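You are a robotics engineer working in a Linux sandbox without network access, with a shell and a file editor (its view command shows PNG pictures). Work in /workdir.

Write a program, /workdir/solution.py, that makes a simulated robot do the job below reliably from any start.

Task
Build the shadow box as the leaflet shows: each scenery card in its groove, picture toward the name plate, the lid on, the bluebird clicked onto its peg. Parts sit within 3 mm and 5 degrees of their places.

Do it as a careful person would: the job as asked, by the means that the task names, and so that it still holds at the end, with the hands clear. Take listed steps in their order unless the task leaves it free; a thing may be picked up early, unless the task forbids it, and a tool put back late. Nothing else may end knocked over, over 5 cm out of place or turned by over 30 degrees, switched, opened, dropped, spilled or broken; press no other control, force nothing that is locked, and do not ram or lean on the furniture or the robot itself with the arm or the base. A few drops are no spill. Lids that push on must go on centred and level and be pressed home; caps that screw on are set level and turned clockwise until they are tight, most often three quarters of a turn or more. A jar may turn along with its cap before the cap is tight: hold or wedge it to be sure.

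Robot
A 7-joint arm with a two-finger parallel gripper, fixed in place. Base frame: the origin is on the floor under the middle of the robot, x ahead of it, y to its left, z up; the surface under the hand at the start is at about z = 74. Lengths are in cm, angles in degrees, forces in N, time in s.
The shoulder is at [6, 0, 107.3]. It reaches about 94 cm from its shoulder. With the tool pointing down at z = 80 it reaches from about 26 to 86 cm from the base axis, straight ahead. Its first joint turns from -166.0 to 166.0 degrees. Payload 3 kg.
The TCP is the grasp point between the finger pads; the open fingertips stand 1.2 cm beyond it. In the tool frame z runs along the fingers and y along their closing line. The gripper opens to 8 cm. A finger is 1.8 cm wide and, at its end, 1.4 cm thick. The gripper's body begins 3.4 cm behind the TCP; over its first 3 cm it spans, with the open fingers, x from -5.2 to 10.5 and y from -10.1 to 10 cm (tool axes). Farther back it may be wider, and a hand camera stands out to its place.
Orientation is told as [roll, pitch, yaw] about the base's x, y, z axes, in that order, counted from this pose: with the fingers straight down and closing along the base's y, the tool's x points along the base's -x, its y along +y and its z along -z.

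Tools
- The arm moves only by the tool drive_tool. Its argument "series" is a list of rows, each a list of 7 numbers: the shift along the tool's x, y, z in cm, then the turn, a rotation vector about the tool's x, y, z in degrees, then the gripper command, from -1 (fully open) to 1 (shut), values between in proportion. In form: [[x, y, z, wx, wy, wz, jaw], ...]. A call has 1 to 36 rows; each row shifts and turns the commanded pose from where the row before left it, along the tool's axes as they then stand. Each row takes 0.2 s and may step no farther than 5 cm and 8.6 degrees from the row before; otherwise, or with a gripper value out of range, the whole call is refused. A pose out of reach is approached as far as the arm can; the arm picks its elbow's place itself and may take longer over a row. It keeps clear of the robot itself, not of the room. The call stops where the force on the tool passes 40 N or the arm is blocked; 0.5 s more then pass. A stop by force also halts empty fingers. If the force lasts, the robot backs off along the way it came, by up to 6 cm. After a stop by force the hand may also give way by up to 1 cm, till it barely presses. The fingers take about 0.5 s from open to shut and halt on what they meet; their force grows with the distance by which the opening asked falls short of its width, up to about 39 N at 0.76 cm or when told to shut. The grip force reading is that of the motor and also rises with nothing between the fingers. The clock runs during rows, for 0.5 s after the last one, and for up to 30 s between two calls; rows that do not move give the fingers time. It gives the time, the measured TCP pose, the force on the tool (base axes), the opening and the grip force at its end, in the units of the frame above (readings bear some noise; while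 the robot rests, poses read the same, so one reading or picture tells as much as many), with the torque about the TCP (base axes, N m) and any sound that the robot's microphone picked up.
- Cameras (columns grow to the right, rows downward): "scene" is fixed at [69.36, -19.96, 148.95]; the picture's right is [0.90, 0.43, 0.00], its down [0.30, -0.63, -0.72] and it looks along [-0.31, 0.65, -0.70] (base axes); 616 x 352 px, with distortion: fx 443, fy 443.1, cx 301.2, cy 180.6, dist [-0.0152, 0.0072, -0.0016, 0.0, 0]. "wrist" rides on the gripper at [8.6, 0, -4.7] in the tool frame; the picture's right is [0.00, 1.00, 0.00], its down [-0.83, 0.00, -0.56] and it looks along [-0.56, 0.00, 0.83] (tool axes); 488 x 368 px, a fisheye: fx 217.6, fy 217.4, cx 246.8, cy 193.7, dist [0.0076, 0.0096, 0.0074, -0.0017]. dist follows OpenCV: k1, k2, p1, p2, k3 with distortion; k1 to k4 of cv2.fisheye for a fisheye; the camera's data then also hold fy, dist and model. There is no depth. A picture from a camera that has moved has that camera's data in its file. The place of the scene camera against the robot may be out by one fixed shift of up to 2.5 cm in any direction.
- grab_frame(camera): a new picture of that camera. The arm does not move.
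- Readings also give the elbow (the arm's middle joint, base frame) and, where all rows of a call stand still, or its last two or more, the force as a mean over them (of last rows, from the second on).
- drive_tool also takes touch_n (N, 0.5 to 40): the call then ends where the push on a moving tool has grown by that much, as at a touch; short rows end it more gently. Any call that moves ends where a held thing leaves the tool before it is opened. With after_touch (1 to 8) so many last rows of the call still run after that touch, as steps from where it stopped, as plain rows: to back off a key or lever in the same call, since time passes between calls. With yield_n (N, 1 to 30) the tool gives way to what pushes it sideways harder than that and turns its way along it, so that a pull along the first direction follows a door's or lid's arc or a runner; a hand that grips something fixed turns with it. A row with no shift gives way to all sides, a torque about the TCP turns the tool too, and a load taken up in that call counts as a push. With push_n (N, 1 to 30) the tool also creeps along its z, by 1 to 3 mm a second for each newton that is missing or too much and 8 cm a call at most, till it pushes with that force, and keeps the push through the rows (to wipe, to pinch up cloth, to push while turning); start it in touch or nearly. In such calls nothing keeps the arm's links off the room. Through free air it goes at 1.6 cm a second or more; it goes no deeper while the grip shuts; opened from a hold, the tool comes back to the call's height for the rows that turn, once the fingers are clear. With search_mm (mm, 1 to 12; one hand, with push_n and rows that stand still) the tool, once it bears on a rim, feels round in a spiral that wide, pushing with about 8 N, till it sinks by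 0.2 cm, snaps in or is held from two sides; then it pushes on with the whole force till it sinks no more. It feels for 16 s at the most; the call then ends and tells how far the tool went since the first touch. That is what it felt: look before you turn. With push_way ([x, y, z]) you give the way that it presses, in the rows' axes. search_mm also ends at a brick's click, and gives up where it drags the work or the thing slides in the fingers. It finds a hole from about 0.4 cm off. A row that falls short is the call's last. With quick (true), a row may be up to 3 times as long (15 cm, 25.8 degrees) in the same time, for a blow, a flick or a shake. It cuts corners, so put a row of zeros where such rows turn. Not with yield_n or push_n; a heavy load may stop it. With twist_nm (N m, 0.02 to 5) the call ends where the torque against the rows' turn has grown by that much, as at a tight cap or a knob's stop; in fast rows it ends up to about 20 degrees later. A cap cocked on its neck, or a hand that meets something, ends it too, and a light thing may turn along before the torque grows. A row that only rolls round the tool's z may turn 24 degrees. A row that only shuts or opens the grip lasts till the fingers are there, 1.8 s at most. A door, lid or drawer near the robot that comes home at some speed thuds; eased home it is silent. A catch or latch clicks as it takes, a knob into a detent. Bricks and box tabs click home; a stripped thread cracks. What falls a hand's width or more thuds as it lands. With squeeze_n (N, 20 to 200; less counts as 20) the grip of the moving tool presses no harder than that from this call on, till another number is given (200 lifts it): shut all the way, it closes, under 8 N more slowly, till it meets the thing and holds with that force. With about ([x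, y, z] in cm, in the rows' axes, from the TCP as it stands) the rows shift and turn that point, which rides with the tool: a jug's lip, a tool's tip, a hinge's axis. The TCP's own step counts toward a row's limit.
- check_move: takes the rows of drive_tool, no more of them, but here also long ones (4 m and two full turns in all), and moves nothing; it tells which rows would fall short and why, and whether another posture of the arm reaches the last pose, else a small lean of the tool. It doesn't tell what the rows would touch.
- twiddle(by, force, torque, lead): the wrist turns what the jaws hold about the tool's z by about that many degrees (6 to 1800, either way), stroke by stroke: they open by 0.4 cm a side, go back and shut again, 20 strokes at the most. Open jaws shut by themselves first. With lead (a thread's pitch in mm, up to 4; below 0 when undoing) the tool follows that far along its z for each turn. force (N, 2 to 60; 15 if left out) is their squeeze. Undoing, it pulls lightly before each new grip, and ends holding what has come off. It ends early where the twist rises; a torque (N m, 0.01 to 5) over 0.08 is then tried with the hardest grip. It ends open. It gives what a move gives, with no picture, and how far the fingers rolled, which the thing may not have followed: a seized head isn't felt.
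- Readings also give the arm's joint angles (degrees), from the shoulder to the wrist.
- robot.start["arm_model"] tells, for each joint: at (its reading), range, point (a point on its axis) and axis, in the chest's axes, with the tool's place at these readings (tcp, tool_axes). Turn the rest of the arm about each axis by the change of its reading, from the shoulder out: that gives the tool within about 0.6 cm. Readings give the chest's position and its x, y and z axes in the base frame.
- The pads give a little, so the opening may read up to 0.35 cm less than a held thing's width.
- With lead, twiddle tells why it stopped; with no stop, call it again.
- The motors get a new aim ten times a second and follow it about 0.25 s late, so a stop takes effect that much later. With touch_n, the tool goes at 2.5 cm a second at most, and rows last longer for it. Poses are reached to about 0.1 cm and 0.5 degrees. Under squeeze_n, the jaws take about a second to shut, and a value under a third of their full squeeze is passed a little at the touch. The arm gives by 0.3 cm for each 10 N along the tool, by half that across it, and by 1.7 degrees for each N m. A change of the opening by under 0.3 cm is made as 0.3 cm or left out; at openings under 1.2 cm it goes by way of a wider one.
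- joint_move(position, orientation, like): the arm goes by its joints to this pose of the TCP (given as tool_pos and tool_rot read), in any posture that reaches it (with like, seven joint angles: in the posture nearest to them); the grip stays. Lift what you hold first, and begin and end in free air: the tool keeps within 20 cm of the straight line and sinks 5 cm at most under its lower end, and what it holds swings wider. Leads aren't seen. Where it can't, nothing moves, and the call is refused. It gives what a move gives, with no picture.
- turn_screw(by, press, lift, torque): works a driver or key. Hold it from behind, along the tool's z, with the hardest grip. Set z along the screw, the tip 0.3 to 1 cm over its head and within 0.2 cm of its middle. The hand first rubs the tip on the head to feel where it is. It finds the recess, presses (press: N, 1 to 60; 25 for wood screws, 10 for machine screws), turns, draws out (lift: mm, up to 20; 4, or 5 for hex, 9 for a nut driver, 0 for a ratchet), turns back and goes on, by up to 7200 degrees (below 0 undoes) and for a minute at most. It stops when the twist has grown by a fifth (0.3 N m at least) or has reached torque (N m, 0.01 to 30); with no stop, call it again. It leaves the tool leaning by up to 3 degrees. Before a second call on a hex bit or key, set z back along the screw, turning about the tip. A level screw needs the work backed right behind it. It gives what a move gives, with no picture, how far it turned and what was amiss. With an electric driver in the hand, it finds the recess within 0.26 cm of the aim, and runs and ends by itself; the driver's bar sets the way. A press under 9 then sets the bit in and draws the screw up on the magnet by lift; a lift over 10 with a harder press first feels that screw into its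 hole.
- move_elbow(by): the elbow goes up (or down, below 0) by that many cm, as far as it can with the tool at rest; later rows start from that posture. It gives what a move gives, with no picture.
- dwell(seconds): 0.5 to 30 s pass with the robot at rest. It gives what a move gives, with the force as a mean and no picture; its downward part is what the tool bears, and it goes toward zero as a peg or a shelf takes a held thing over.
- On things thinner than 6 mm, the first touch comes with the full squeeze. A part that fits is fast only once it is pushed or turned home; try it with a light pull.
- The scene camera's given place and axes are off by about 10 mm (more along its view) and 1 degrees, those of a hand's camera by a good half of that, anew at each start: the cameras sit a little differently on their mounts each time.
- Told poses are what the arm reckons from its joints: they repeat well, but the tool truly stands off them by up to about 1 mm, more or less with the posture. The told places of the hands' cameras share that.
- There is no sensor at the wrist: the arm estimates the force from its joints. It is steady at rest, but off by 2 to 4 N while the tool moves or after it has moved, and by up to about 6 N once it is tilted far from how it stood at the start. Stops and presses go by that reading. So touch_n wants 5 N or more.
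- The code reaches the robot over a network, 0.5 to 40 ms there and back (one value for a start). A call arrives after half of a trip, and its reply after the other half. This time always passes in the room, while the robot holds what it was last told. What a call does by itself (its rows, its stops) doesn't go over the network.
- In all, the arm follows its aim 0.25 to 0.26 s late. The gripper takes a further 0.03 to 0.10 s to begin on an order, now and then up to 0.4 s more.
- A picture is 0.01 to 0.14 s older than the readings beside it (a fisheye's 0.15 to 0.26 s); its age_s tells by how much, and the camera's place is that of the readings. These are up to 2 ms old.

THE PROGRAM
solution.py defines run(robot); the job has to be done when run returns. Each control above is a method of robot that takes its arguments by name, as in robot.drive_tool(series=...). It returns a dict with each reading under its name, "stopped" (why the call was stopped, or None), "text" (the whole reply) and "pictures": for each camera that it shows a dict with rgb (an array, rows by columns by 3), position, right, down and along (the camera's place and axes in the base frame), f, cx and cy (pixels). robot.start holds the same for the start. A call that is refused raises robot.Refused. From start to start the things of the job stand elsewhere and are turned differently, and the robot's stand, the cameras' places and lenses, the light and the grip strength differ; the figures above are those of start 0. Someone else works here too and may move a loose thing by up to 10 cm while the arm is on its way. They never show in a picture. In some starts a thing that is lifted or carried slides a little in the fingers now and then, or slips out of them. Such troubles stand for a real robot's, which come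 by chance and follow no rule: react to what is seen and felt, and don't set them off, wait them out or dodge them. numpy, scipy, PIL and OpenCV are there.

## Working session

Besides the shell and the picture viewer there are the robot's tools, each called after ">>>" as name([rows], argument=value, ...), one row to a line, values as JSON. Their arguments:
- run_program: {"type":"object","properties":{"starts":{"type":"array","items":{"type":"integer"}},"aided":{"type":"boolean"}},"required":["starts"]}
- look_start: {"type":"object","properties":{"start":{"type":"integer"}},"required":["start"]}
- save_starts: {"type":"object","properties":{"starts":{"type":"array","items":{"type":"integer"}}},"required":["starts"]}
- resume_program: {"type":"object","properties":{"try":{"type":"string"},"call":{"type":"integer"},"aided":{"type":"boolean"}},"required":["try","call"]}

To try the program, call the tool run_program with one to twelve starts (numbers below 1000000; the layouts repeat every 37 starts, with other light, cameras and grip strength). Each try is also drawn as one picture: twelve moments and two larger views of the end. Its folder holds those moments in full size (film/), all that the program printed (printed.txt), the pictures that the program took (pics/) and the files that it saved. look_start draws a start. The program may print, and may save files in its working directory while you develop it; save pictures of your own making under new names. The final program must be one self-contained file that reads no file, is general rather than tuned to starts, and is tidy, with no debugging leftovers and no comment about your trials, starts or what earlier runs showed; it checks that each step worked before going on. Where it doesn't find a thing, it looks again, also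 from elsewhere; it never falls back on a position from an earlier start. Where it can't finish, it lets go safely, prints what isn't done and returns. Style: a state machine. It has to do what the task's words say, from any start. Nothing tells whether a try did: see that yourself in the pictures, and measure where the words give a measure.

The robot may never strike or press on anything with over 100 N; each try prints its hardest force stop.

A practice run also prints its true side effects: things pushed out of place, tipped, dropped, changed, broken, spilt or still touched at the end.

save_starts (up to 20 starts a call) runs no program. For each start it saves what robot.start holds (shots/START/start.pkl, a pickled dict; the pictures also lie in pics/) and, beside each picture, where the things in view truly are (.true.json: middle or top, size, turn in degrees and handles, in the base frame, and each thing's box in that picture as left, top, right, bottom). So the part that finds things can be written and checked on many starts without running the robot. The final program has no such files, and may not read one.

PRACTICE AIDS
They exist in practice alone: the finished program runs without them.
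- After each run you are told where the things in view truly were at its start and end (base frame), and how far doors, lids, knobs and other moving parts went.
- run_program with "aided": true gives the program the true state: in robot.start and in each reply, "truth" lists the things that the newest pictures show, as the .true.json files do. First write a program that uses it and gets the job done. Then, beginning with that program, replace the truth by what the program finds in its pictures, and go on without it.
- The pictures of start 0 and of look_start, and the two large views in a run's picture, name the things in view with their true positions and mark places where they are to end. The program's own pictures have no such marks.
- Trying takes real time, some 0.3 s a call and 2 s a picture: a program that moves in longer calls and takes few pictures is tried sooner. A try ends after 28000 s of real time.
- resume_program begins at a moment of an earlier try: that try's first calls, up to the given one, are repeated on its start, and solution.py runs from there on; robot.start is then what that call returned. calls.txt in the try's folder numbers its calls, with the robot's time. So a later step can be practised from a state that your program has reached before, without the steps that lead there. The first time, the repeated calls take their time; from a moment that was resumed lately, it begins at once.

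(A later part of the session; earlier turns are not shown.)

```bash
cd /workdir; cat src/80_job.py
```

```text
# ---------------------------------------------------------------- the job

PARTS = (*CARDS, "lid", "bird")


class Job:
    """A state machine: each state is a method that returns the next one. A setback leads to recover."""

    TRIES, STEPS = 8, 100  # for each part

    def __init__(self, robot):
        self.robot = robot
        self.arm = Arm(robot)
        self.bench = Bench(robot, self.arm)
        self.surveyed = False
        self.setbacks, self.steps = Counter(), Counter()
        self.boxed_in = set()  # loose cards that wait until the other cards are out of the way
        self.source = None  # where the tool took its load, and the opening it came in with
        self.knocked = False  # whether the load has met something since it was taken

    def run(self):
        state = self.survey
        while state:
            task = self.part if self.surveyed else "survey"
            self.steps[task] += 1
            if self.steps[task] == self.STEPS:
                state = self.give_up
            try:
                state = state()
            except (Setback, self.robot.Refused, ValueError) as trouble:
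                print(f"{task}: {trouble}")
                self.setbacks[task] += 1
                fallback = self.recover if self.setbacks[task] < self.TRIES else self.give_up
                state = {self.give_up: self.put_down, self.put_down: None, self.withdraw: None}.get(state, fallback)
        missing = [part for part in PARTS if part not in self.bench.placed]
        print("Not done: " + ", ".join(missing) if missing else "The shadow box is built.")

    @property
    def part(self):
        """The part whose turn it is."""
        left = [part for part in PARTS if part not in self.bench.placed]
        return next(iter([part for part in left if part in CARDS and part not in self.boxed_in] or left), None)

    def next_step(self):
        bench = self.bench
        if self.part in CARDS and bench.load:
            return self.slot_card if by_faces(bench.held) else self.lay_card
        if self.part in CARDS:
            return self.pick_card if self.part in bench.waiting else self.find_card
        if self.part == "lid":
            return self.seat_lid if bench.load else self.pick_lid
        if self.part == "bird":
            return self.peg_bird if bench.load else self.find_bird
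        return self.withdraw

    # ---- handling

    def shut_on(self, solids, place, opening, widths, firmly=True):
        """Shuts the fingers, gently at first, and checks that they meet the width of the thing."""
        arm, bench = self.arm, self.bench
        arm.grip(0, gently=True)
        if firmly and widths[0] < arm.width < widths[1]:
            arm.grip(0)
        if not widths[0] < arm.width < widths[1]:
            arm.grip(opening)
            raise Setback("the fingers did not get hold")
        bench.load, bench.held = solids, inverse(arm.tool) @ place
        self.source, self.knocked = (arm.tool, opening), False

    def take(self, solids, place, tool, opening, widths):
        """Comes down to the tool pose with the fingers at this opening, and shuts them."""
        self.arm.jaw = 1 - opening / 4
        self.arm.move(shift(z=3) @ tool, step=1.5)
        if self.arm.feel(self.arm.slid(tool)):
            raise Setback("the fingers met something")
        self.shut_on(solids, place, opening, widths)

    def let_go(self, opening):
        self.arm.grip(opening)
        if self.arm.width < opening - 0.5:
            self.arm.grip(0, gently=True)
            raise Setback("the fingers do not open")
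        self.bench.load = []

    def refit_load(self, shape, view, leeway, least):
        """Brings up to date how the load sits in the fingers, in which it may have slid down."""
        view.screens = view.screens[:1]
        seen = best_of(fit(shape, shift(z=-slide) @ self.arm.tool @ self.bench.held, [view], leeway, (10, 7, 5, 3, 2, 2))
                       for slide in (0, 0.6, 1.2))
        if seen.score > least:
            self.bench.held = inverse(self.arm.tool) @ seen.pose
        return seen.score > least

    def clear_for(self, grip, *but):
        """Whether the hand can come to this grip along its fingers, and from above."""
        bench, back = self.bench, grip.tool @ shift(z=-4)
        return (self.arm.reaches(grip.tool, back, shift(z=12) @ grip.tool)
                and gap(PALM + WRIST, grip.tool, GROUND, bench.board) > 0.5
                and all(bench.hand_room(grip.opening, grip.tool @ shift(z=-z), *but) > 0.2 + z / 20 for z in (0, 2))
                and bench.room(finger_solids(0.2), grip.tool, *but) > 0.2
                and all(bench.hand_room(grip.opening, shift(z=z) @ back) > 0.3 for z in (0, 4)))

    def first_in_reach(self, grips):
        return next((grip for grip in islice(grips, 14) if self.bench.can_go(grip.tool)), None)

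    # ---- finding things, at the start and after a setback

    def survey(self):
        bench = self.bench
        bench.mount, bench.frame, bench.lid, bench.bird, bench.waiting = np.eye(4), None, None, None, {}
        bench.board = search_board([View(picture) for picture in self.robot.start["pictures"].values()])
        if self.setbacks["survey"] > 1:
            bench.board = search_board(bench.sweep())
        views = bench.overview(self.fresh_spin("survey"))
        bench.find_board(views)
        bench.balance(views)
        bench.search_frame(views)
        bench.calibrate(views)
        bench.track_board(views)
        bench.sort_cards(CARDS, [shift(x, y) for x, y in STANDS])
        self.surveyed = True
        bench.search_lid(views, [0])
        bench.spot_bird(views)
        return self.next_step

    def fresh_spin(self, step):
        """Each new try looks from another side."""
        return (0, -45, -135, 45, -90)[self.setbacks[step] % 5]

    def recover(self):
        """Gets the hand clear, and finds the board, the frame, the lid and the bird anew."""
        arm, bench, self.knocked = self.arm, self.bench, True
        if bench.load and arm.width < SHUT:
            bench.load = []
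            if self.part in CARDS:
                card = arm.tool @ bench.held
                below = flat(*apply(card, CARD_MIDDLE)[:2], bench.board[2, 3], yaw_of(card))
                bench.fallen[self.part] = below @ turn(x=90) @ pose(-CARD_MIDDLE)
        arm.move(arm.tool @ shift(z=-2 * (not bench.load)), step=0.7)
        arm.rise(4)
        if not self.surveyed:
            return self.survey
        bench.go(shift(z=1) @ arm.tool)
        if not bench.load:
            arm.jaw = -1.0
        views = bench.overview(self.fresh_spin(self.part))
        bench.track_board(views)
        if "lid" in bench.placed:
            bench.search_lid(views, [LID_SEAT])
            bench.frame = bench.frame_under_lid()
        else:
            bench.search_frame(views)
            if not (bench.load and self.part == "lid"):
                bench.search_lid(views, [0, LID_SEAT] if self.part == "lid" else [0])
        if self.part and not (bench.load and self.part == "bird"):
            bench.spot_bird(views)
        return self.next_step

    def give_up(self):
        """Puts back what is in the hand."""
        if self.bench.load:
            tool, opening = self.source
            self.bench.go(shift(z=3) @ tool)
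            self.arm.feel(tool, step=0.3)
            self.let_go(opening)
        return self.withdraw

    def put_down(self):
        """Lets go of the load right here, on whatever is under it."""
        arm = self.arm
        if arm.width > SHUT:
            arm.feel(shift(z=TABLE_LEVEL + 2 - arm.tool[2, 3]) @ arm.tool)
        self.let_go(min(arm.width + 2, 8))
        return self.withdraw

    def withdraw(self):
        self.arm.rise(6)
        self.bench.go(shift(z=1) @ self.arm.tool)
        return None

    # ---- the cards

    def choose_stand_grip(self, card):
        """The plainest grip that is in reach: how the fingers tip the card, and the tool's pose on it."""
        arm, bench, colour = self.arm, self.bench, self.part
        near, groove = np.sign(apply(inverse(card), arm.shoulder)), bench.groove(colour)
        spins = sorted((0, 180), key=lambda spin: max(abs(arm.roll(T @ plain_grip(spin))) for T in (card, groove)))
        for (tip, offset, lean), spin in product(STAND_GRIPS, spins):
            tipped, grip = turn(x=-near[1] * tip), plain_grip(spin)
            if lean:
                grip = CARD_TOP @ shift(x=near[0] * offset, z=-0.3) @ turn(y=near[0] * lean) @ turn(z=spin) @ FLIP
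            tool = card @ tipped @ grip
            if (arm.reaches(tool, shift(z=14.5) @ tool) and bench.hand_room(2.4, tool, colour) > 0.55
                    and bench.can_go(tool, shift(z=14.5) @ tool, groove @ plain_grip(spin))):
                return tipped, grip
        raise Setback("the card is out of reach")

    def pick_card(self):
        arm, bench, colour = self.arm, self.bench, self.part
        card = bench.board @ bench.waiting[colour]
        tipped, grip = self.choose_stand_grip(card)
        near = np.sign(apply(inverse(card), arm.shoulder)[1])
        arm.jaw = -1.0
        views = [bench.look_from(card @ shift(y=near * 6.5, z=8) @ grip)]
        arm.move(card @ shift(y=near * 2.5, z=7) @ grip)
        views.append(bench.look())
        screens = bench.obstacles(colour, "stands")
        costs = dict(zip(bench.waiting, face_costs(card, bench.waiting, views, screens, STAND_LEANS)[0]))
        if min(costs.values()) < min(costs[colour] - 0.15, 0.35):
            bench.sort_cards(list(bench.waiting), list(bench.waiting.values()))
            raise Setback("another card is in this stand")
        seen = fit(CARD_SHAPES[colour], card, views, (1, 0.1, 0.05, 3, 0.05, 1), (6, 4, 3, 2, 2), screens)
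        if seen.score < 0.55:
            bench.fallen[colour] = bench.board @ bench.waiting.pop(colour)
            raise Setback("the card is not in its stand")
        front, back = face_costs(seen.pose, [colour], views, screens)[:, 0]
        if back < front - 0.2:
            bench.waiting[colour] = bench.waiting[colour] @ turn(z=180)
            raise Setback("the card faces the other way")
        card = upright(seen.pose) @ tipped
        self.take([card_solid(colour)], card, card @ grip, 2.4, CARD_FACES)
        bench.held = centred(bench.held)
        del bench.waiting[colour]
        arm.move(card @ shift(z=2.2) @ inverse(card) @ arm.tool, step=0.5)
        return self.slot_card

    def regrip_card(self):
        """Stands the card on the mat, loose between the fingers, and takes it anew by the plain grip."""
        arm, bench, colour = self.arm, self.bench, self.part
        plain = plain_grip(spin_of(bench.held))
        ends = arm.tool[:3, 3], bench.frame[:3, 3]

        def bother(spot):
            return sum(norm(spot[:3, 3] - end) for end in ends) / 10 + abs(arm.roll(spot @ plain)) / 60

        def suits(spot):
            tools = spot @ inverse(bench.held), spot @ plain
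            return (np.all(np.abs(apply(inverse(bench.board) @ spot, corners_of(bench.load))[:, :2])
                           < (BOARD_LENGTH / 2 - 1, BOARD_WIDTH / 2 - 1))
                    and all(arm.stretch(T) < 66 and abs(arm.roll(T)) < 135 for T in tools)
                    and bench.room(bench.load, spot) > 2.5 and all(bench.hand_room(NARROW, T) > 1.5 for T in tools)
                    and bench.can_go(tools[0]))

        spots = sorted((spot @ turn(z=yaw) for spot in bench.mat_spots(4) for yaw in range(0, 360, 30)), key=bother)
        spot = next(filter(suits, spots), None)
        if spot is None:
            raise Setback("there is no room to stand the card")
        bench.go(shift(z=4) @ spot @ inverse(bench.held))
        touched = arm.feel(shift(z=-5.5) @ arm.tool, step=0.3)
        spot = upright(arm.tool @ bench.held)
        if not touched or spot[2, 3] - bench.board[2, 3] > 2.4:
            raise Setback("the card does not stand on the mat")
        spot[2, 3] = bench.board[2, 3]
        source = self.source
        self.let_go(NARROW)
        bench.fallen[colour] = spot
        arm.move(spot @ plain, step=1)
        self.shut_on([card_solid(colour)], spot, NARROW, CARD_FACES)
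        bench.held, self.source = centred(bench.held), source
        del bench.fallen[colour]
        return self.slot_card

    def slot_card(self):
        arm, bench, colour = self.arm, self.bench, self.part
        depth = FRAME_HEIGHT - FRAME_FLOOR

        def tool_for(height):
            return shift(z=height) @ bench.groove(colour) @ inverse(bench.held)

        def height():
            return (arm.tool @ bench.held)[2, 3] - bench.groove(colour)[2, 3]

        if not is_plain(bench.held):
            return self.regrip_card
        view = bench.look_from(tool_for(depth + 3) @ shift(x=-4))
        bench.track_frame(view)
        view.screens = []
        seen = fit_held_card(view, arm.tool @ bench.held, colour, self.knocked)
        if seen.score > 0.5:
            bench.held = inverse(arm.tool) @ seen.pose
        if not is_plain(bench.held):
            return self.regrip_card
        arm.move(tool_for(depth + 1.8), step=2)
        bench.track_frame(bench.look())
        if arm.feel(*(arm.slid(tool_for(depth + z), bench.held[:3, 3]) for z in (1.5, -1.2)), force=10, step=0.25):
            arm.seek(3)
            if height() > depth - 1.0:
                raise Setback("the card does not go in")
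        middle = apply(bench.held, CARD_MIDDLE)
        if arm.feel(arm.slid(tool_for(0.1), middle), force=10) and height() > 2.4:
            arm.rise(depth + 1 - height())
            raise Setback("the card jams in its groove")
        self.let_go(NARROW)
        bench.fallen[colour] = bench.groove(colour)
        arm.rise(8)
        return self.check_card

    def check_card(self):
        """Looks from the name plate's side for the card's picture, down in its groove."""
        arm, bench, colour = self.arm, self.bench, self.part
        above, groove = arm.tool, bench.groove(colour)
        screens = [(FRAME.solids + bench.slotted(), bench.frame)]
        for forward in (6, 4, 8):
            arm.move(pose(-forward * bench.frame[:3, 1]) @ above)
            view = bench.look()
            seen = fit(CARD_SHAPES[colour], groove, [view], (0.1, 0.05, 0.5, 0.3, 0.3, 0.3), (4, 3, 2), screens)
            front, back = face_costs(groove, [colour], [view])[:, 0]
            if seen.score > 0.5 and abs(difference(groove, seen.pose)[2]) < 0.4 and front < back:
                return self.card_done()
        raise Setback("the card is not in its groove")

    def card_done(self):
        del self.bench.fallen[self.part]
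        self.bench.placed.append(self.part)
        return self.next_step

    # ---- a card that has got loose

    def find_card(self):
        bench, colour = self.bench, self.part
        self.arm.jaw = -1.0
        bench.search_card(colour, self.fresh_spin(colour))
        card = bench.fallen[colour]
        miss = difference(bench.groove(colour), card)
        if norm(miss[:3]) < 0.4 and norm(miss[3:]) < 4:
            return self.card_done()
        for x, y in STANDS:
            miss = difference(bench.board @ shift(x, y), card)
            if abs(miss[0]) < 4.5 and norm(miss[1:3]) < 0.5 and lean_of(card) < 5:
                bench.waiting[colour] = inverse(bench.board) @ upright(bench.fallen.pop(colour))
                return self.pick_card
        return self.lift_card

    def free_face_grips(self, card):
        """The grips by the faces that have room, and that lead on to the groove."""
        arm, bench, colour = self.arm, self.bench, self.part
        return (grip for grip in face_grips(colour, card)
                if arm.reaches(bench.groove(colour) @ plain_grip(spin_of(grip.held)))
                and gap(PALM + WRIST, np.eye(4), [card_solid(colour)], grip.held) > 0.3
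                and gap(finger_solids(grip.opening), grip.tool, GROUND, bench.board) > 0.15
                and self.clear_for(grip, colour) and bench.hand_room(0.2, swung(card, grip), colour) > 0.2)

    def lift_card(self):
        """Takes the loose card by its faces, if there is room for that."""
        arm, bench, colour = self.arm, self.bench, self.part
        card = bench.fallen[colour]
        grip = self.first_in_reach(self.free_face_grips(card))
        if grip is None:
            return self.pinch_card
        arm.jaw = 1 - grip.opening / 4
        bench.go(grip.tool @ shift(z=-4))
        if arm.feel(grip.tool @ shift(z=-2), grip.tool):
            raise Setback("the fingers met something")
        arm.grip(0, gently=True)
        if arm.width > grip.width + 0.3:
            arm.grip(grip.opening)
            raise Setback("there is more than the card between the fingers")
        arm.move(swung(card, grip), step=0.5)
        self.shut_on([card_solid(colour)], arm.tool @ grip.held, grip.opening, CARD_FACES)
        self.source = grip.tool, grip.opening
        del bench.fallen[colour]
        arm.rise(3)
        return self.slot_card

    def pinch_card(self):
        """Lifts the lying card by one of its borders."""
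        arm, bench, colour = self.arm, self.bench, self.part
        card = bench.fallen[colour]
        free = (grip for grip in border_pinches(colour, card, bench.board)
                if gap(PALM + WRIST, grip.tool, [card_solid(colour)], card) > 0.3 and self.clear_for(grip, colour))
        grip = self.first_in_reach(free)
        if grip is None:
            if colour in self.boxed_in or not bench.waiting:
                raise Setback("there is no way to take the card")
            self.boxed_in.add(colour)
            return self.next_step
        arm.jaw = 1 - grip.opening / 4
        bench.go(grip.tool @ shift(z=-4))
        arm.move(grip.tool @ shift(z=-1.8), step=1)
        arm.feel(arm.slid(grip.tool @ shift(z=-1)), arm.slid(shift(z=-0.4) @ grip.tool), force=6, step=0.15)
        if arm.tool[2, 3] > grip.tool[2, 3] + 0.4:
            raise Setback("the fingers met something")
        self.shut_on([card_solid(colour)], card, grip.opening, (grip.width - 0.35, grip.width + 0.3), firmly=False)
        del bench.fallen[colour]
        arm.rise(4)
        return self.lay_card

    def lay_card(self):
        """Lays the pinched card on top of the frame, where the fingers can get at its faces."""
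        arm, bench, colour = self.arm, self.bench, self.part
        opening, choices = self.source[1], []

        def tool_over(perch):
            tool = perch @ inverse(bench.held)
            return next((shift(z=z) @ tool for z in np.arange(0.2, 1.5, 0.1)
                         if bench.hand_room(opening, shift(z=z) @ tool) > 0.1), None)

        for index, perch in enumerate(perches(bench.frame, arm.tool @ bench.held)):
            tool = tool_over(perch)
            grip = tool is not None and arm.reaches(tool, shift(z=6) @ tool) and next(self.free_face_grips(perch), None)
            if grip:
                choices.append((grip.cost + tool[2, 3] + abs(arm.roll(tool)) / 200, index, tool, perch))
        for _, _, tool, perch in sorted(choices):
            if bench.can_go(tool) and self.first_in_reach(self.free_face_grips(perch)):
                break
        else:
            raise Setback("there is no way to lay the card on the frame")
        frame = bench.frame
        bench.track_frame(bench.look_from(shift(z=5) @ tool))
        tool, perch = (bench.frame @ inverse(frame) @ T for T in (tool, perch))
        arm.move(shift(z=1.5) @ tool, step=1)
        arm.feel(arm.slid(tool), step=0.25)
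        self.let_go(opening)
        bench.fallen[colour] = perch
        arm.move(arm.tool @ shift(z=-3), step=0.7)
        return self.find_card

    # ---- the lid

    def lid_seat(self):
        """Of the two ways round that the held lid can go on, the one that suits the arm."""
        seats = [self.bench.frame @ shift(z=LID_SEAT) @ turn(z=flip) for flip in (0, 180)]
        return min(seats, key=lambda seat: abs(self.arm.roll(seat @ inverse(self.bench.held))))

    def choose_lid_grip(self):
        """A grip on the lid's block, across or along it, and the width that goes with it."""
        arm, bench = self.arm, self.bench
        choices = []
        for spin, lean in product((90, 270, 0, 180), (0, 14, -14, 26, -26)):
            grip = shift(z=abs(lean) / 70) @ LID_GRIP @ turn(z=spin) @ FLIP @ turn(y=lean)
            width, tool = 2.2 if spin % 180 else 4.8, bench.lid @ grip
            seats = [bench.frame @ shift(z=LID_SEAT + 8) @ turn(z=flip) @ grip for flip in (0, 180)]
            if arm.reaches(tool, shift(z=14.5) @ tool) and any(map(arm.reaches, seats)):
                room = min(bench.hand_room(width + 2.4, shift(z=z) @ tool, "lid") for z in (0, 5))
                if room > 0.5:
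                    merit = min(room, 2.5) - abs(arm.roll(tool)) / 200 - width / 5 - abs(lean) / 10
                    choices.append((merit, grip, width))
        if not choices:
            raise Setback("the lid is out of reach")
        return max(choices, key=lambda choice: choice[0])[1:]

    def pick_lid(self):
        arm, bench = self.arm, self.bench
        grip, width = self.choose_lid_grip()
        arm.jaw = -1.0
        bench.track_lid(bench.look_from(shift(z=13) @ bench.lid @ grip))
        arm.move(shift(z=5) @ bench.lid @ grip, step=2)
        bench.track_lid(bench.look())
        self.take(LID.solids, bench.lid, bench.lid @ grip, width + 2.4, (width - 0.4, width + 0.3))
        bench.lid = None
        arm.rise(3)
        return self.seat_lid

    def seat_lid(self):
        arm, bench = self.arm, self.bench

        def tool_for(height):
            return shift(z=height) @ self.lid_seat() @ inverse(bench.held)

        def height():
            return (arm.tool @ bench.held)[2, 3] - self.lid_seat()[2, 3]

        def refit(view):
            if not self.refit_load(LID, view, (0.5, 0.5, 0.5, 5, 5, 5), 0.5):
                raise Setback("the lid does not sit in the fingers as it did")

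        refit(bench.look_from(tool_for(8)))
        bench.track_frame(bench.look())
        arm.move(tool_for(2.5), step=2)
        refit(bench.look())
        arm.feel(*(arm.slid(tool_for(z), bench.held[:3, 3]) for z in (1.6, -1.0)), step=0.25)
        if height() > 0.4:
            refit(bench.look())
        if height() > 0.4:
            arm.seek(4)
        if height() > 0.4:
            raise Setback("the lid does not go on")
        arm.press(20)
        self.let_go(arm.width + 2)
        bench.lid = self.lid_seat()
        arm.rise(9)
        bench.track_lid(bench.look())
        miss = difference(self.lid_seat(), bench.lid)
        if abs(miss[2]) > 0.35 or norm(miss[3:5]) > 1.5:
            raise Setback("the lid is not level on the frame")
        bench.frame = bench.frame_under_lid()
        bench.placed.append("lid")
        return self.next_step

    # ---- the bird

    def bird_seat(self):
        return flat(*apply(self.bench.lid, (0, 0, LID_BLOCK)), yaw_of(self.bench.frame_under_lid()))

    def find_bird(self):
        self.arm.jaw = -1.0
        self.bench.search_bird()
        return self.pick_bird if lean_of(self.bench.bird) < 20 else self.pinch_bird

    def free_pinches(self, grips):
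        """Of these grips on the bird, the ones that have room; the best first."""
        arm, choices = self.arm, []
        for grip in grips:
            if arm.reaches(grip.tool, shift(z=15) @ grip.tool):
                room = min(self.bench.hand_room(grip.opening, shift(z=z) @ grip.tool, "bird") for z in (0, 5, 10))
                strain = abs(arm.roll(grip.tool)) / 150 + max(arm.stretch(grip.tool) - 64, 0) / 4
                choices += [grip._replace(cost=grip.cost - min(room, 3) / 2 + strain)] * bool(room > 0.7)
        return sorted(choices, key=lambda grip: grip.cost)

    def pinch_bird(self):
        arm, bench = self.arm, self.bench
        grip = self.first_in_reach(self.free_pinches(bird_pinches(bench.bird, bench.board)))
        if grip is None:
            raise Setback("the bird is out of reach")
        view = bench.look_from(shift(z=5) @ grip.tool)
        seen = fit(BIRD, bench.bird, [view], (0.3, 0.3, 0.1, 3, 3, 3), (6, 4, 3, 2, 2), bench.obstacles("bird"))
        if seen.score < 0.5:
            raise Setback("the bird is not where it was")
        self.take(BIRD.solids, bench.bird, grip.tool, grip.opening, grip.width)
        bench.bird = None
        arm.rise(4)
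        return self.set_down_bird

    def set_down_bird(self):
        """Stands the bird on a free part of the mat, or, where this grip cannot, lays it there."""
        arm, bench = self.arm, self.bench
        self.refit_load(BIRD, bench.look(), (0.3, 0.3, 0.3, 8, 8, 8), 0.5)
        rest = standing(bench.held, 22)
        next_grips = [Grip(0, BIRD_GRIP @ turn(z=spin) @ FLIP, None, 4, None) for spin in (0, 180)]
        if rest is None:
            bird = arm.tool @ bench.held
            rest = resting(turn(z=-yaw_of(bird)) @ pose(axes=bird[:3, :3]), bench.held)
            lying = shift(z=1.2) @ turn(x=np.copysign(BIRD_LYING, rest[2, 1]))
            next_grips = [g for g in bird_pinches(lying, np.eye(4)) if standing(g.held, 14) is not None]
        grip = rest @ inverse(bench.held)

        def bother(spot):
            crosswise = abs(np.cross(spot[:3, 0], unit(spot[:3, 3] - arm.shoulder))[2])
            return (5 * crosswise + abs(arm.roll(spot @ grip)) / 150 + abs(arm.stretch(spot @ grip) - 55) / 10
                    - min(norm(spot[:2, 3] - bench.frame[:2, 3]), 30) / 4)

        def suits(spot):
            return (arm.reaches(spot @ grip) and bench.room(BIRD_BULK, spot) > 5
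                    and bench.hand_room(7.5, spot @ grip) > 1.5
                    and self.free_pinches(g._replace(tool=spot @ g.tool) for g in next_grips)
                    and bench.can_go(spot @ grip))

        spots = sorted((spot @ turn(z=yaw) for spot in bench.mat_spots(8) for yaw in range(0, 360, 15)), key=bother)
        spot = next(filter(suits, spots), None)
        if spot is None:
            raise Setback("there is no room to set the bird down")
        bench.go(shift(z=3) @ spot @ grip)
        arm.feel(arm.slid(spot @ grip), step=0.3)
        if arm.tool[2, 3] - (spot @ grip)[2, 3] > 1.6:
            raise Setback("something is in the way on the mat")
        self.let_go(7.5)
        bench.expect_bird(arm.tool @ bench.held)
        arm.rise(5)
        return self.find_bird

    def pick_bird(self):
        """Takes the standing bird from above by its flat sides."""
        arm, bench = self.arm, self.bench
        bird = upright(bench.bird)
        grips = [BIRD_GRIP @ turn(z=spin) @ FLIP for spin in (0, 180)]
        grip = min(grips, key=lambda g: max(100, *(abs(arm.roll(T @ g)) for T in (bird, bench.frame))))
        if bench.hand_room(4, bird @ grip, "bird") < 0.5:
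            raise Setback("there is no room to take the bird")
        view = bench.look_from(shift(z=5) @ bird @ grip)
        seen = fit(BIRD, bird, [view], (0.5, 0.5, 0.05, 0.1, 0.1, 5), (6, 4, 3, 2, 2))
        if seen.score < 0.5:
            raise Setback("the bird is not where it was")
        bird = upright(seen.pose)
        self.take(BIRD.solids, bird, bird @ grip, 4, (1.0, 1.7))
        bench.held, bench.bird = centred(bench.held), None
        if norm(difference(self.bird_seat(), bird)[:3]) < 0.5:
            return self.press_bird
        arm.rise(3)
        return self.peg_bird

    def peg_bird(self):
        arm, bench = self.arm, self.bench

        def tool_for(height):
            return shift(z=height) @ self.bird_seat() @ inverse(bench.held)

        def correct(view):
            bench.track_lid(view)
            self.refit_load(BIRD, view, (0.02, 0.02, 0.3, 0.3, 2, 0.3), 0.45)

        def on_peg():
            return arm.heard("snap", "click") or difference(self.bird_seat(), arm.tool @ bench.held)[2] < 0.65

        if not by_faces(bench.held) or lean_of(bench.held @ FLIP) > 15:
            return self.set_down_bird
        correct(bench.look_from(tool_for(7)))
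        arm.move(tool_for(2.6), step=2)
        correct(bench.look())
        arm.sounds.clear()
        arm.feel(*(arm.slid(tool_for(z), bench.held[:3, 3]) for z in (1.6, -0.6)), step=0.2)
        if not on_peg():
            arm.seek(4)
        if not on_peg():
            raise Setback("the socket does not find the peg")
        return self.press_bird

    def press_bird(self):
        arm, bench = self.arm, self.bench
        askew = difference(self.bird_seat(), arm.tool @ bench.held)[5]
        if abs(askew) > 2:
            arm.move(arm.tool @ turn(z=askew))
        for force in (16, 24, 32):
            if not arm.heard("snap", "click"):
                arm.press(force)
        arm.press(8)
        self.let_go(4)
        bench.expect_bird(self.bird_seat())
        arm.rise(8)
        return self.check_bird

    def check_bird(self):
        arm, bench = self.arm, self.bench
        spin = arm.spin_and_tilt(arm.tool)[0]
        views = [bench.look_from(arm.gaze(apply(bench.bird, (0, 0, 2)), 18, spin, sideways)) for sideways in (20, -20)]
        bench.track_lid(views[-1])
        seen = fit(BIRD, self.bird_seat(), views, (0.3, 0.3, 0.3, 3, 3, 5), (6, 4, 3, 2, 2))
        miss = difference(self.bird_seat(), seen.pose)
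        if seen.score < 0.5 or norm(miss[:3]) > 0.3 or norm(miss[3:]) > 5 or not arm.heard("snap", "click"):
            raise Setback("the bird is not clicked onto its peg")
        bench.placed.append("bird")
        return self.next_step


def run(robot):
    Job(robot).run()
```

```bash
cd /workdir; cat src/50_match.py; cat src/70_bench.py | head -200
```

```text
# ---------------------------------------------------------------- matching shapes to pictures

Sighting = namedtuple("Sighting", "pose score count")
Edges = namedtuple("Edges", "spots pixels normals weights expected")


def match_edges(view, shape, place, reach, screens):
    """For each edge spot in sight, the likeliest picture edge within reach pixels across it."""
    eye = apply(inverse(place), view.eye)
    index = shape.visible(eye)
    index = index[view.shows(apply(place, shape.spots[index]), screens)]
    spots = shape.spots[index]
    pixels = view.pixels(apply(place, spots))
    along = view.pixels(apply(place, spots + 0.02 * shape.tangents[index])) - pixels
    along /= np.linalg.norm(along, axis=1, keepdims=True) + 1e-9
    across = np.c_[-along[:, 1], along[:, 0]]
    before, after = (paint(shape.solids, eye, view.rays(pixels + d * across) @ place[:3, :3], place[2, :3])
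                     for d in (-0.7, 0.7))
    outline = np.isnan(before[:, 0]) != np.isnan(after[:, 0])
    change = np.nan_to_num(after - before)
    useful = outline | (np.linalg.norm(change, axis=1) > 20)
    spots, pixels, along, across, before, after, outline, change = (
        a[useful] for a in (spots, pixels, along, across, before, after, outline, change))

    steps = np.arange(-reach - 2, reach + 2.01, 0.5)
    line = pixels[:, None] + across[:, None] * steps[:, None]
    profile = sum(view.sample(line + d * along[:, None]) for d in (-1, 0, 1)) / 3
    slope = profile[:, 4:-2] - profile[:, 2:-4]
    change /= np.linalg.norm(change, axis=1, keepdims=True) + 1e-9
    strength = np.where(outline[:, None], np.linalg.norm(slope, axis=-1), np.einsum("nsc,nc->ns", slope, change))
    # On an outline the background is unknown, but the inner side should look more like the thing.
    own = np.nan_to_num(np.fmax(before, after))[:, None]
    likeness = unlikeness(profile[:, 6:], own) - unlikeness(profile[:, :-6], own)
    likeness *= np.where(np.isnan(after[:, :1]), 1, -1)
    belief = np.where(outline[:, None], np.clip(0.7 + 4 * likeness, 0.2, 1), 1)
    steps = steps[3:-3]
    merit = np.minimum(strength, 35) * belief * np.exp(-0.5 * (steps / (0.7 * reach)) ** 2)
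    middle = strength[:, 1:-1]
    merit = np.where((middle >= strength[:, :-2]) & (middle > strength[:, 2:]) & (middle > 4), merit[:, 1:-1], 0)
    row, best = np.arange(len(spots)), merit.argmax(1) + 1
    a, b, c = (strength[row, best + d] for d in (-1, 0, 1))
    offset = steps[best] + 0.25 * (a - c) / np.minimum(a - 2 * b + c, -1e-6)
    found = merit.max(1) > 0
    weights = np.minimum(b / 20, 1) * belief[row, best]
    return Edges(spots[found], (pixels + across * offset[:, None])[found], across[found], weights[found], len(spots))


def fit(shape, start, views, leeway, reaches=(5, 3, 2, 2), screens=(), mount_leeway=None):
    """Moves the shape from its start until its edges lie on those of the pictures.

    leeway holds the spread expected along and about the shape's axes. With mount_leeway the
    camera's seat on the hand is solved for too, and left in the views. The score is the share
    of the expected edges that the pictures bear out.
    """
    spread = np.array([*leeway, *(mount_leeway or ())], float)
    x, mount = np.zeros(len(spread)), views[0].mount

    def placed(x):
        if mount_leeway:
            for view in views:
                view.mount = mount @ nudge(x[6:])
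        return start @ nudge(x[:6])

    def misses(x):
        place = placed(x)
        return np.concatenate([np.sum((view.pixels(apply(place, e.spots)) - e.pixels) * e.normals, 1)
                               for view, e in zip(views, edges)])

    for reach in reaches:
        place = placed(x)
        edges = [match_edges(view, shape, place, reach, screens) for view in views]
        weights, miss = np.concatenate([e.weights for e in edges]), misses(x)
        slopes = np.stack([(misses(x + 1e-3 * axis) - miss) / 1e-3 for axis in np.eye(len(x))], 1)
        step = np.zeros(len(x))
        for _ in range(8):
            w = weights / (1 + ((miss + slopes @ step) / max(0.4, reach / 4)) ** 2)
            step = -np.linalg.solve(slopes.T @ (slopes * w[:, None]) + np.diag(spread ** -2.0),
                                    slopes.T @ (w * miss) + x / spread ** 2)
        x = x + step
    expected = sum(e.expected for e in edges)
    score = np.sum(np.minimum(2 * weights, 1) * (np.abs(misses(x)) < 0.8)) / max(expected, 1)
    return Sighting(placed(x), float(score), expected)


class Plan:
    """A grid of points on a level plane, for looking at pictures as if from straight above."""

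    def __init__(self, place, half_length, half_width, cell):
        self.place, self.cell = place, cell
        self.xs, self.ys = np.arange(-half_length, half_length, cell), np.arange(-half_width, half_width, cell)
        x, y = np.meshgrid(self.xs, self.ys)
        self.points = apply(place, np.stack([x, y, 0 * x], -1))

    def picture(self, view, screens=()):
        return view.sample(view.pixels(self.points)), view.shows(self.points, screens)

    def pose_at(self, row, column, yaw):
        return self.place @ flat(self.xs[column], self.ys[row], 0, yaw)


def correlate(image, kernel):
    return cv2.filter2D(np.float32(image), -1, np.float32(kernel), borderType=cv2.BORDER_CONSTANT)


def peaks(scores, plan, yaws, count, apart):
    """The poses of the best scores (by yaw, row and column), each well apart from the others."""
    scores, out, cells = scores.copy(), [], int(apart / plan.cell)
    for _ in range(count):
        k, row, column = np.unravel_index(scores.argmax(), scores.shape)
        out.append(plan.pose_at(row, column, yaws[k]))
        near = np.abs(wrap(2 * (yaws - yaws[k]))) < 40
        scores[near, max(row - cells, 0):row + cells + 1, max(column - cells, 0):column + cells + 1] = -np.inf
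    return out


def search_board(views):
    """Where a board-sized patch is much bluer than the table round it."""
    plan = Plan(shift(30, 0, TABLE_LEVEL + BOARD_THICKNESS), 110, 130, 1.5)
    x, y = np.meshgrid(*[np.arange(-36, 37) * plan.cell] * 2)
    yaws = np.arange(0, 180, 3.0)
    scores = np.zeros((len(yaws), *plan.points.shape[:2]))
    for view in views:
        rgb, seen = plan.picture(view)
        blue = np.log((rgb[..., 2] + 12) / (rgb[..., 0] + 12))
        seen &= rgb.sum(-1) > 60
        for k, yaw in enumerate(np.radians(yaws)):
            outside = np.maximum(np.abs(x * np.cos(yaw) + y * np.sin(yaw)) - BOARD_LENGTH / 2,
                                 np.abs(y * np.cos(yaw) - x * np.sin(yaw)) - BOARD_WIDTH / 2)
            means, shares = [], []
            for band in ((outside < 0) & (outside > -6), (outside > 0) & (outside < 4)):
                shares.append(correlate(seen, band / band.sum()))
                means.append(correlate(blue * seen, band / band.sum()) / np.maximum(shares[-1], 0.05))
            scores[k] += (means[0] - means[1]) * np.minimum(*shares)
    distance = np.linalg.norm(plan.points[..., :2], axis=-1)
    scores[:, (distance < 35) | (distance > 95)] = -np.inf
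    return peaks(scores, plan, yaws, 1, 0)[0]


def search_outline(shape, level, views, area, half_length, half_width, count, screens=()):
    """Likely poses, up to a half turn, of a shape that stands on the area: by its edges at one level."""
    plan = Plan(area @ shift(z=level), half_length + 13, half_width + 13, 0.3)
    field, weight = 0, 1e-6
    for view in views:
        rgb, seen = plan.picture(view, screens)
        slope = cv2.Sobel(rgb, cv2.CV_32F, 1, 0) / 8 + 1j * cv2.Sobel(rgb, cv2.CV_32F, 0, 1) / 8
        doubled = np.sum(slope ** 2, -1)
        trust = seen / np.sum((plan.points - view.eye) ** 2, -1) ** 2 * 1e6
        field, weight = field + trust * doubled / (np.abs(doubled) + 150), weight + trust
    field = [cv2.GaussianBlur(np.float32(part(field / weight)), None, 0.8) for part in (np.real, np.imag)]
    chosen = shape.usable & (np.abs(shape.spots[:, 2] - level) < 0.01)
    spots, tangents = shape.spots[chosen] @ [1, 1j, 0], shape.tangents[chosen] @ [1, 1j, 0]
    yaws, scores = np.arange(0, 180, 3.0), []
    for spin in np.exp(1j * np.radians(yaws)):
        kernel, cells = np.zeros((91, 91), complex), spots * spin / plan.cell
        np.add.at(kernel, (np.rint(cells.imag).astype(int) + 45, np.rint(cells.real).astype(int) + 45),
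                  -(tangents * spin) ** 2)
        scores.append(correlate(field[0], kernel.real) + correlate(field[1], kernel.imag))
    scores = np.array(scores)
    scores[:, np.abs(plan.ys) > half_width] = scores[:, :, np.abs(plan.xs) > half_length] = -np.inf
    return [place @ shift(z=-level) for place in peaks(scores, plan, yaws, count, 2.0)]


def best_of(sightings):
    return max(sightings, key=lambda s: s.score * min(s.count, 60))


def line_end(view, card, colour, corners, inward):
    """Of these places for a corner of a card that shows edge-on, the one at which its line ends; or None."""
    middle = corners[len(corners) // 2]
    scale = norm(np.diff(view.pixels(apply(card, [middle, middle + 0.1 * inward])), axis=0)) / 0.1
    pixels = view.pixels(apply(card, corners[:, None] + np.arange(-5.5, 6)[:, None] / scale * inward))
    across = view.sample(pixels[:, :, None] + grid((-6, -2, -1, 0, 1, 2, 6), 0, 0)[:, :2])
    unlike = np.minimum(*(unlikeness(across, np.multiply(CARD_COLOURS[colour], light)) for light in (1, 0.4)))
    present = np.clip((np.minimum(unlike[..., 0], unlike[..., -1]) - unlike[..., 1:-1].min(-1)) / 0.15, 0, 1)
    clear = present[:, 7:].mean(1) - present[:, :5].mean(1)
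    rough = np.argmax(clear - 0.05 * np.linalg.norm(corners - middle, axis=1))
    line = across[:, :, 1:-1].mean(2)
    step = np.linalg.norm(line[:, 6:8].mean(1) - line[:, 4:6].mean(1), axis=-1)
    near = np.linalg.norm(pixels[:, 6] - pixels[rough, 6], axis=1) < 3
    return corners[np.argmax(step * near)] if clear[rough] > 0.4 else None


def fit_held_card(view, card, colour, knocked):
    """The pose of a card in the fingers, which shows edge-on: from that line, and from where the line ends.

    It may have slid down. What the ends leave open is a turn about the pads if it was knocked, and else a shift.
    """
    def fit_line(start):
        return fit(HELD_CARD_SHAPES[colour], start, [view], (0.01, 0.15, 0.01, 1, 0.01, 1), (4, 3, 2))

    def moved(x):
        return card @ shift(x[0], 0, CARD_HEIGHT + x[1]) @ turn(y=x[2]) @ shift(z=-CARD_HEIGHT)

    def misses(x):
        rows = [view.pixels(apply(moved(x), corner))[1] - view.pixels(apply(card, end))[1]
                for corner, end in zip(corners, ends) if end is not None]
        return [*rows, *x / ((0.1, 1, 12) if knocked else (2, 1, 0.5))]

    card, slides = fit_line(card).pose, np.arange(-2.5, 2.51, 0.02)
    side = np.sign(apply(inverse(card), view.eye)[0])
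    corners = np.array([(side * CARD_WIDTH / 2, 0, 0), (-side * CARD_WIDTH / 2, 0, CARD_HEIGHT)])
    ends = (line_end(view, card, colour, corners[0] + grid(slides, 0, 0), UP),
            line_end(view, card, colour, corners[1] + grid(0, 0, slides), np.array([side, 0, 0])))
    return fit_line(moved(least_squares(misses, np.zeros(3)).x))


def card_evidence(view, colour, board, screens):
    """A picture of 1 where this card shows and -1 where it does not.

    A card's back is as pale as the frame, the leaflet and the room, so it counts for less in front of those.
    """
    bench = np.min([unlikeness(view.rgb, c) for c in (MAT, TABLE, WOOD, WALNUT)], axis=0)
    front = np.min([unlikeness(view.rgb, np.multiply(CARD_COLOURS[colour], k)) for k in (1, 1.4)], axis=0)
    front, back = (np.clip(12 * (np.minimum(bench, most) - unlike), -1, 1)
                   for unlike, most in ((front, 0.45), (unlikeness(view.rgb, CARD_BACK_LIT), 0.2)))
    rows, columns = front.shape
    ground = view.on_level(grid(np.arange(0, columns, 3), np.arange(0, rows, 3), 0)[:, :2], board[2, 3])
    plain = view.shows(ground, screens) & np.all(np.abs(apply(inverse(board), ground)[:, :2]) < (50, 19), axis=1)
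    plain = cv2.erode(np.uint8(plain).reshape(-1, len(front[0, ::3])), np.ones((3, 3)))
    plain = cv2.resize(plain, (columns, rows), interpolation=cv2.INTER_NEAREST)
    return np.float32(np.maximum(front, np.minimum(back, 0.2 + plain)))


def search_card(colour, views, board, spot, screens):
    """Likely poses of a card that lies or leans anyhow near the spot: random ones, bred for a good match."""
    cell, count, kept, random = 0.5, 3000, 80, np.random.default_rng(len(views))
    span, levels = np.arange(-22, 22, cell), np.arange(-1.5, 15, cell)
    points = grid(span, span, levels) + (*spot[:2], board[2, 3])
    votes = np.mean([view.sample(view.pixels(points), card_evidence(view, colour, board, screens))
                     * view.shows(points, screens) for view in views], axis=0)
    votes[np.any(np.abs(apply(inverse(board), points)[:, :2]) > (52, 22), axis=1)] = 0
    field = np.pad(votes.reshape(len(span), len(span), -1).transpose(1, 0, 2), 1)
    odds = np.exp(8 * votes.astype(float))

    probes = grid(np.arange(-7, 7.1), 0, np.arange(-0.6, 11, 0.93))
    solid = inside(pierced_card(colour), probes)
    hazy = (colour == "blue") & (np.abs(probes[:, 0]) < 5.5) & (np.abs(probes[:, 2] - 3.5) < 2.5)  # pale as the mat
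    probes, solid = probes[~hazy] - CARD_MIDDLE, solid[~hazy]
    weights = np.where(solid, 1 / solid.sum(), -0.6 / (~solid).sum())

    out = []
    for tip, scatter in ((90, 6), (90, 6), (90, 20), (90, 50), (45, 15), (45, 15), (10, 10), (10, 10)):
        turns = Rotation.from_rotvec(random.choice((-tip, tip), (count, 1)) * (1, 0, 0), degrees=True)
        turns = Rotation.from_rotvec(random.uniform(0, 360, (count, 1)) * UP, degrees=True) * turns
        turns = Rotation.from_rotvec(random.normal(0, scatter, (count, 3)) * (1, 1, 0), degrees=True) * turns
        places = points[random.choice(len(points), count, p=odds / odds.sum())]
        places = places - turns.apply(random.choice(probes[solid], count))
        for spread in np.geomspace(1.5, 0.15, 15):
            cells = (probes @ turns.as_matrix().transpose(0, 2, 1) + places[:, None] - points[0]) / cell + 1.5
            cells = np.clip(cells.astype(int), 0, np.array(field.shape) - 1)
            parents = np.tile(np.argsort(-field[tuple(cells.transpose(2, 0, 1))] @ weights)[:kept], 11)
            noise = random.normal(0, spread, (len(parents), 6))
            noise[:kept] = 0
            places = places[parents] + noise[:, :3]
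            turns = Rotation.from_rotvec(10 * noise[:, 3:], degrees=True) * turns[parents]
        out.append(pose(places[0], turns[0].as_matrix()) @ pose(-CARD_MIDDLE))
    return out


def right_way_round(colour, card, before, views, screens):
    """Of the four poses with this outline, the one that the card's face and scenery bear out.

    Where they tell little, it is the one that is the right way up and has turned least from before.
    """
    probes = grid(np.linspace(-6, 6, 31), 0, np.linspace(0.65, 9.35, 26))
    border, solid = on_card_border(probes), inside(pierced_card(colour), probes)
    telling = solid != solid.reshape(31, 26)[::-1, ::-1].ravel()

    def merit(place):
        total, weight = 0, 0.3
        for view in views:
            points = apply(place, probes)
            rgb, seen = view.sample(view.pixels(points)), view.shows(points, screens)
            if np.sum(seen & border) > 20:
                facing = -unit(apply(inverse(place), view.eye) - CARD_MIDDLE)[1]
                face = np.median(rgb[seen & border], axis=0)
                coloured = np.clip(5 * (unlikeness(face, CARD_BACK_LIT) - unlikeness(face, CARD_COLOURS[colour])), -1, 1)
                alike = np.clip(1 - np.linalg.norm(rgb - face, axis=1) / 70, 0, 1)
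                scenery = np.sum((alike * (2 * solid - 1))[seen & telling]) / (np.sum(seen & telling) + 10)
                total, weight = total + facing * coloured + 3 * abs(facing) * scenery, weight + abs(facing)
        return total / weight + 0.15 * place[:3, 0] @ before[:3, 0] + 0.3 * place[2, 2]

    middle = card @ pose(CARD_MIDDLE)
    return max([card, *(middle @ turn(*axis) @ pose(-CARD_MIDDLE) for axis in 180 * np.eye(3))], key=merit)


def fit_loose_card(colour, start, before, views, screens):
    for _ in range(2):
        start = right_way_round(colour, start, before, views, screens)
        seen = fit(WHOLE_CARD_SHAPES[colour], start, views, (1, 1, 1, 8, 8, 8), (6, 4, 3, 2, 2), screens)
        start = seen.pose
    return seen._replace(score=seen.score * min(seen.count / 300, 1))


# ---------------------------------------------------------------- finding the things


def colours_at(views, points, screens=()):
    """The colours of those of the points that the views show."""
    seen = [view.sample(view.pixels(points[view.shows(points, screens)])) for view in views]
    return np.vstack([np.zeros((0, 3)), *seen])


def bird_paint(rgb):
    """Masks of what looks like the bird's blue and like its orange."""
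    red, blue, _ = np.moveaxis(tint(rgb), -1, 0)
    return (blue - red > 0.55) & (blue > 0.2), (red > 0.45) & (blue < -0.3) & (rgb[..., 0] > 110)


def face_costs(card, names, views, screens=(), leans=(0,)):
    """How unlike each of the named cards this upright one looks: as it is taken to stand, and turned round."""
    references = np.array([*(np.multiply(CARD_COLOURS[colour], 0.7) for colour in names), CARD_BACK])
    faces = []
    for side in (-1, 1):
        band = grid(np.arange(-6, 6.1, 0.5), side * 0.12, (9.0, 9.3, 9.6))
        ways = [apply(inverse(card), view.eye) - (0, 0, CARD_HEIGHT) for view in views]
        facing = [view for view, way in zip(views, ways) if side * way[1] > 0.25 * norm(way)]
        samples = (colours_at(facing, apply(card @ turn(x=lean), band), screens) for lean in leans)
        costs = [np.minimum(unlikeness(colours[:, None], references), 0.7).mean(0)
                 for colours in samples if len(colours) > 10]
        faces.append(np.min(costs, axis=0) if costs else np.zeros(len(references)))
    return np.array([faces[0][:-1] + faces[1][-1], faces[1][:-1] + faces[0][-1]])


def plate_forward(frame, views):
    """Of the frame's two possible ways round, the one where the name plate's brass shows between its dark ends."""
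    def contrast(place):
        strips = [colours_at(views, apply(place, grid(np.linspace(*xs, 6), (-9.8, -9.5, -9.2), 1.25)),
                             [(FRAME_WALLS, place)]) for xs in ((-3, 3), (-5.7, -4.3), (4.3, 5.7))]
        if min(map(len, strips)) < 10:
            return 0.0
        middle, *ends = (np.median(colours[:, :2]) for colours in strips)
        return np.log(middle / max(ends))

    if abs(contrast(frame) - contrast(frame @ turn(z=180))) < 0.2:
        raise Setback("the name plate is not in sight")
    return max((frame, frame @ turn(z=180)), key=contrast)


def turned_like(place, before):
    """Of a pose and its half turn, the one nearer to how the thing stood before."""
    return max((place, place @ turn(z=180)), key=lambda T: T[:3, 0] @ before[:3, 0])


class Bench:
    """What is known of the things on the table, and the ways of looking for them."""

    def __init__(self, robot, arm):
        self.robot, self.arm = robot, arm
        self.gains, self.mount = np.ones(3), np.eye(4)
        self.board = self.frame = self.lid = self.bird = None
        self.waiting = {}  # colour: pose on the board, of the cards that are in their stands
        self.fallen = {}  # colour: last known pose, of the cards that are loose
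        self.leads = []  # where to look for the bird, the likeliest place first
        self.placed = []  # the parts that are built in
        self.load, self.held = [], np.eye(4)  # the solids in the hand, and their pose in the tool's axes

    # ---- getting about

    def cards(self):
        """The poses of the cards that are neither in the frame nor in the hand."""
        return {**{colour: self.board @ place for colour, place in self.waiting.items()}, **self.fallen}

    def obstacles(self, *but):
        things = {colour: ([card_solid(colour)], place) for colour, place in self.cards().items()}
        things.update(stands=(STAND_BULK, self.board), frame=(FRAME_SHELL + self.slotted(), self.frame),
                      lid=(LID_BULK, self.lid), bird=(BIRD_BULK, self.bird))
        return [thing for name, thing in things.items() if name not in but and thing[1] is not None]

    def slotted(self):
        """The cards that are in the frame, in its axes."""
        return [card_solid(colour, y, FRAME_FLOOR) for colour, y in zip(CARDS, GROOVES) if colour in self.placed]

    def room(self, solids, place, *but):
        """The least gap between these solids and the known things."""
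        return min(gap(solids, place, *thing) for thing in [*self.obstacles(*but), (KEEP_OUT, self.board)])

    def hand_room(self, width, tool, *but):
        """The same for the hand at this opening, with the end of the forearm."""
        knuckles = self.arm.knuckles(tool)
        clear = min(distance_to(solids, apply(inverse(place), knuckles))
                    for solids, place in [*self.obstacles(), (KEEP_OUT + GROUND, self.board)])
        return min(self.room(whole_hand(width), tool, *but), clear - self.arm.KNUCKLE_RADIUS)

    def route(self, start, target):
        tops = [apply(place, corners_of(solids))[:, 2].max() for solids, place in self.obstacles()]
        hull = np.vstack([corners_of(whole_hand(8)), (0, 0, 3), *(apply(self.held, s.corners) for s in self.load)])
        return self.arm.route(start, target, max(self.board[2, 3] + FRAME_HEIGHT, *tops) + 2.5, hull)

    def go(self, target):
        """Takes the hand and its load to the target, over everything."""
        route = self.route(self.arm.tool, target)
        if self.trespasses(route):
            raise Setback("the way leads too far from the board")
        self.arm.follow(route)

    def trespasses(self, route):
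        return any(gap(whole_hand(8), T, KEEP_OUT, self.board) < -1 for T in route[len(route) // 3:])

    def can_go(self, *targets):
        starts = [self.arm.tool, *targets]
        route = [T for start, target in zip(starts, targets) for T in self.route(start, target)]
        return not self.trespasses(route) and self.arm.manages(route)

    def mat_spots(self, margin):
        """Places on the mat that are this far inside its edges."""
        x, y = BOARD_LENGTH / 2 - margin, BOARD_WIDTH / 2 - margin
        return [self.board @ pose(point) for point in grid(np.linspace(-x, x, 19), np.linspace(-y, y, 5), 0)]

    # ---- pictures

    def look(self):
        view = View(self.robot.grab_frame(camera="wrist")["pictures"]["wrist"], self.gains)
        self.arm.steady(view.told)
        view.mount, tool = self.mount, self.arm.tool
        view.screens = [(finger_solids(self.arm.width, 0.3) + palm_solids(0.3), tool), (self.load, tool @ self.held)]
        return view

    def look_from(self, target):
        self.go(target)
        return self.look()

    def overview(self, spin):
        spots = list(apply(self.board, BOARD_THIRDS))
        if norm(spots[0] - self.arm.tool[:3, 3]) > norm(spots[2] - self.arm.tool[:3, 3]):
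            spots.reverse()
        return [self.look_from(self.arm.gaze(spot, 38, spin)) for spot in spots]

    def sweep(self):
        """Pictures of the table to either side of the hand, and one from the fixed camera."""
        views = [View(self.robot.grab_frame(camera="scene")["pictures"]["scene"], self.gains)]
        first = pose(self.robot.start["tool_pos"]) @ shift(z=6)
        for sideways in (-30, 30):
            views.append(self.look_from(first @ pose(axes=self.arm.axes_at(first[:3, 3], 0, (sideways, -20, 0)))))
        return views

    def balance(self, views):
        """Sets the colour gains so that the mat looks as it should."""
        colours = colours_at(views, apply(self.board, grid(np.arange(-40, 41), np.arange(-14, 15), 0)))
        blue = tint(colours) @ (-1, 1, 0)
        gains = MAT / np.median(colours[blue > np.median(blue)], axis=0)
        self.gains = self.gains * gains
        for view in views:
            view.rgb *= np.float32(gains)

    # ---- the board and the cards

    def find_board(self, views):
        rough = search_board(views)
        best = best_of(fit(BOARD, rough @ turn(z=flip), views, (2, 2, 0.01, 0.01, 0.01, 3), (10, 7, 5, 3, 2))
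                       for flip in (0, 180))
        best = fit(BOARD, best.pose, views, (2, 2, 0.05, 0.05, 0.05, 3), (14, 10, 7, 5, 3, 2), (), MOUNT_LEEWAY)
        if best.score < 0.3:
            raise Setback("the board is not in sight")
        self.board, self.mount = upright(best.pose), views[0].mount

    def track_board(self, views):
        def fitted(start):
            return fit(BOARD, start, views, (2, 2, 0.1, 0.1, 0.1, 3), (14, 10, 7, 5, 3, 2, 2), self.obstacles("stands"))

        seen = fitted(self.board)
        if seen.score < 0.6:
            seen = best_of([seen, fitted(seen.pose), fitted(turned_like(search_board(views), self.board))])
        self.board = upright(seen.pose)

    def sort_cards(self, colours, stands):
        """Tells which of these cards is in which of these stands."""
        cards = [self.board @ stand for stand in stands]
        middle = np.mean([apply(card, (0, -3, CARD_HEIGHT)) for card in cards], axis=0)
        views = [self.look_from(self.arm.gaze(middle, 30, 0, sideways, 30)) for sideways in (-12, 12)]
        screens = [([card_solid(CARDS[0])], card) for card in cards]
        costs = [face_costs(card, colours, views, screens, STAND_LEANS)[0] for card in cards]
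        self.waiting = {colours[k]: stands[row] for row, k in zip(*linear_sum_assignment(costs))}

    def views_of(self, point, distance, spin):
        """Pictures of the point from above and from either side, each from as near as there is room."""
        views = []
        for sideways, outward in ((0, 0), (25, 10), (-25, 10)):
            tools = (self.arm.gaze(point, distance + more, spin, sideways, outward) for more in (0, 5, 10))
            tool = next((T for T in tools if self.hand_room(8, T) > 2 and self.can_go(T)), None)
            views += [] if tool is None else [self.look_from(tool)]
        return views

    def could_rest(self, colour, card):
        """Whether the card would not float there, nor run through the table or another card, nor be that other."""
        body = [card_solid(colour)]
        ground = gap(body, card, GROUND, self.board)
        others = [place for name, place in self.cards().items() if name != colour]
        others += [self.groove(name) for name in CARDS if name in self.placed]
        return (ground > -0.4 and all(gap(body, card, body, other) > -1.0 for other in others)
                and all(norm(apply(card, CARD_MIDDLE) - apply(other, CARD_MIDDLE)) > 0.6 for other in others)
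                and min(ground, *(gap(body, card, *thing) for thing in self.obstacles(colour))) < 0.5)
```

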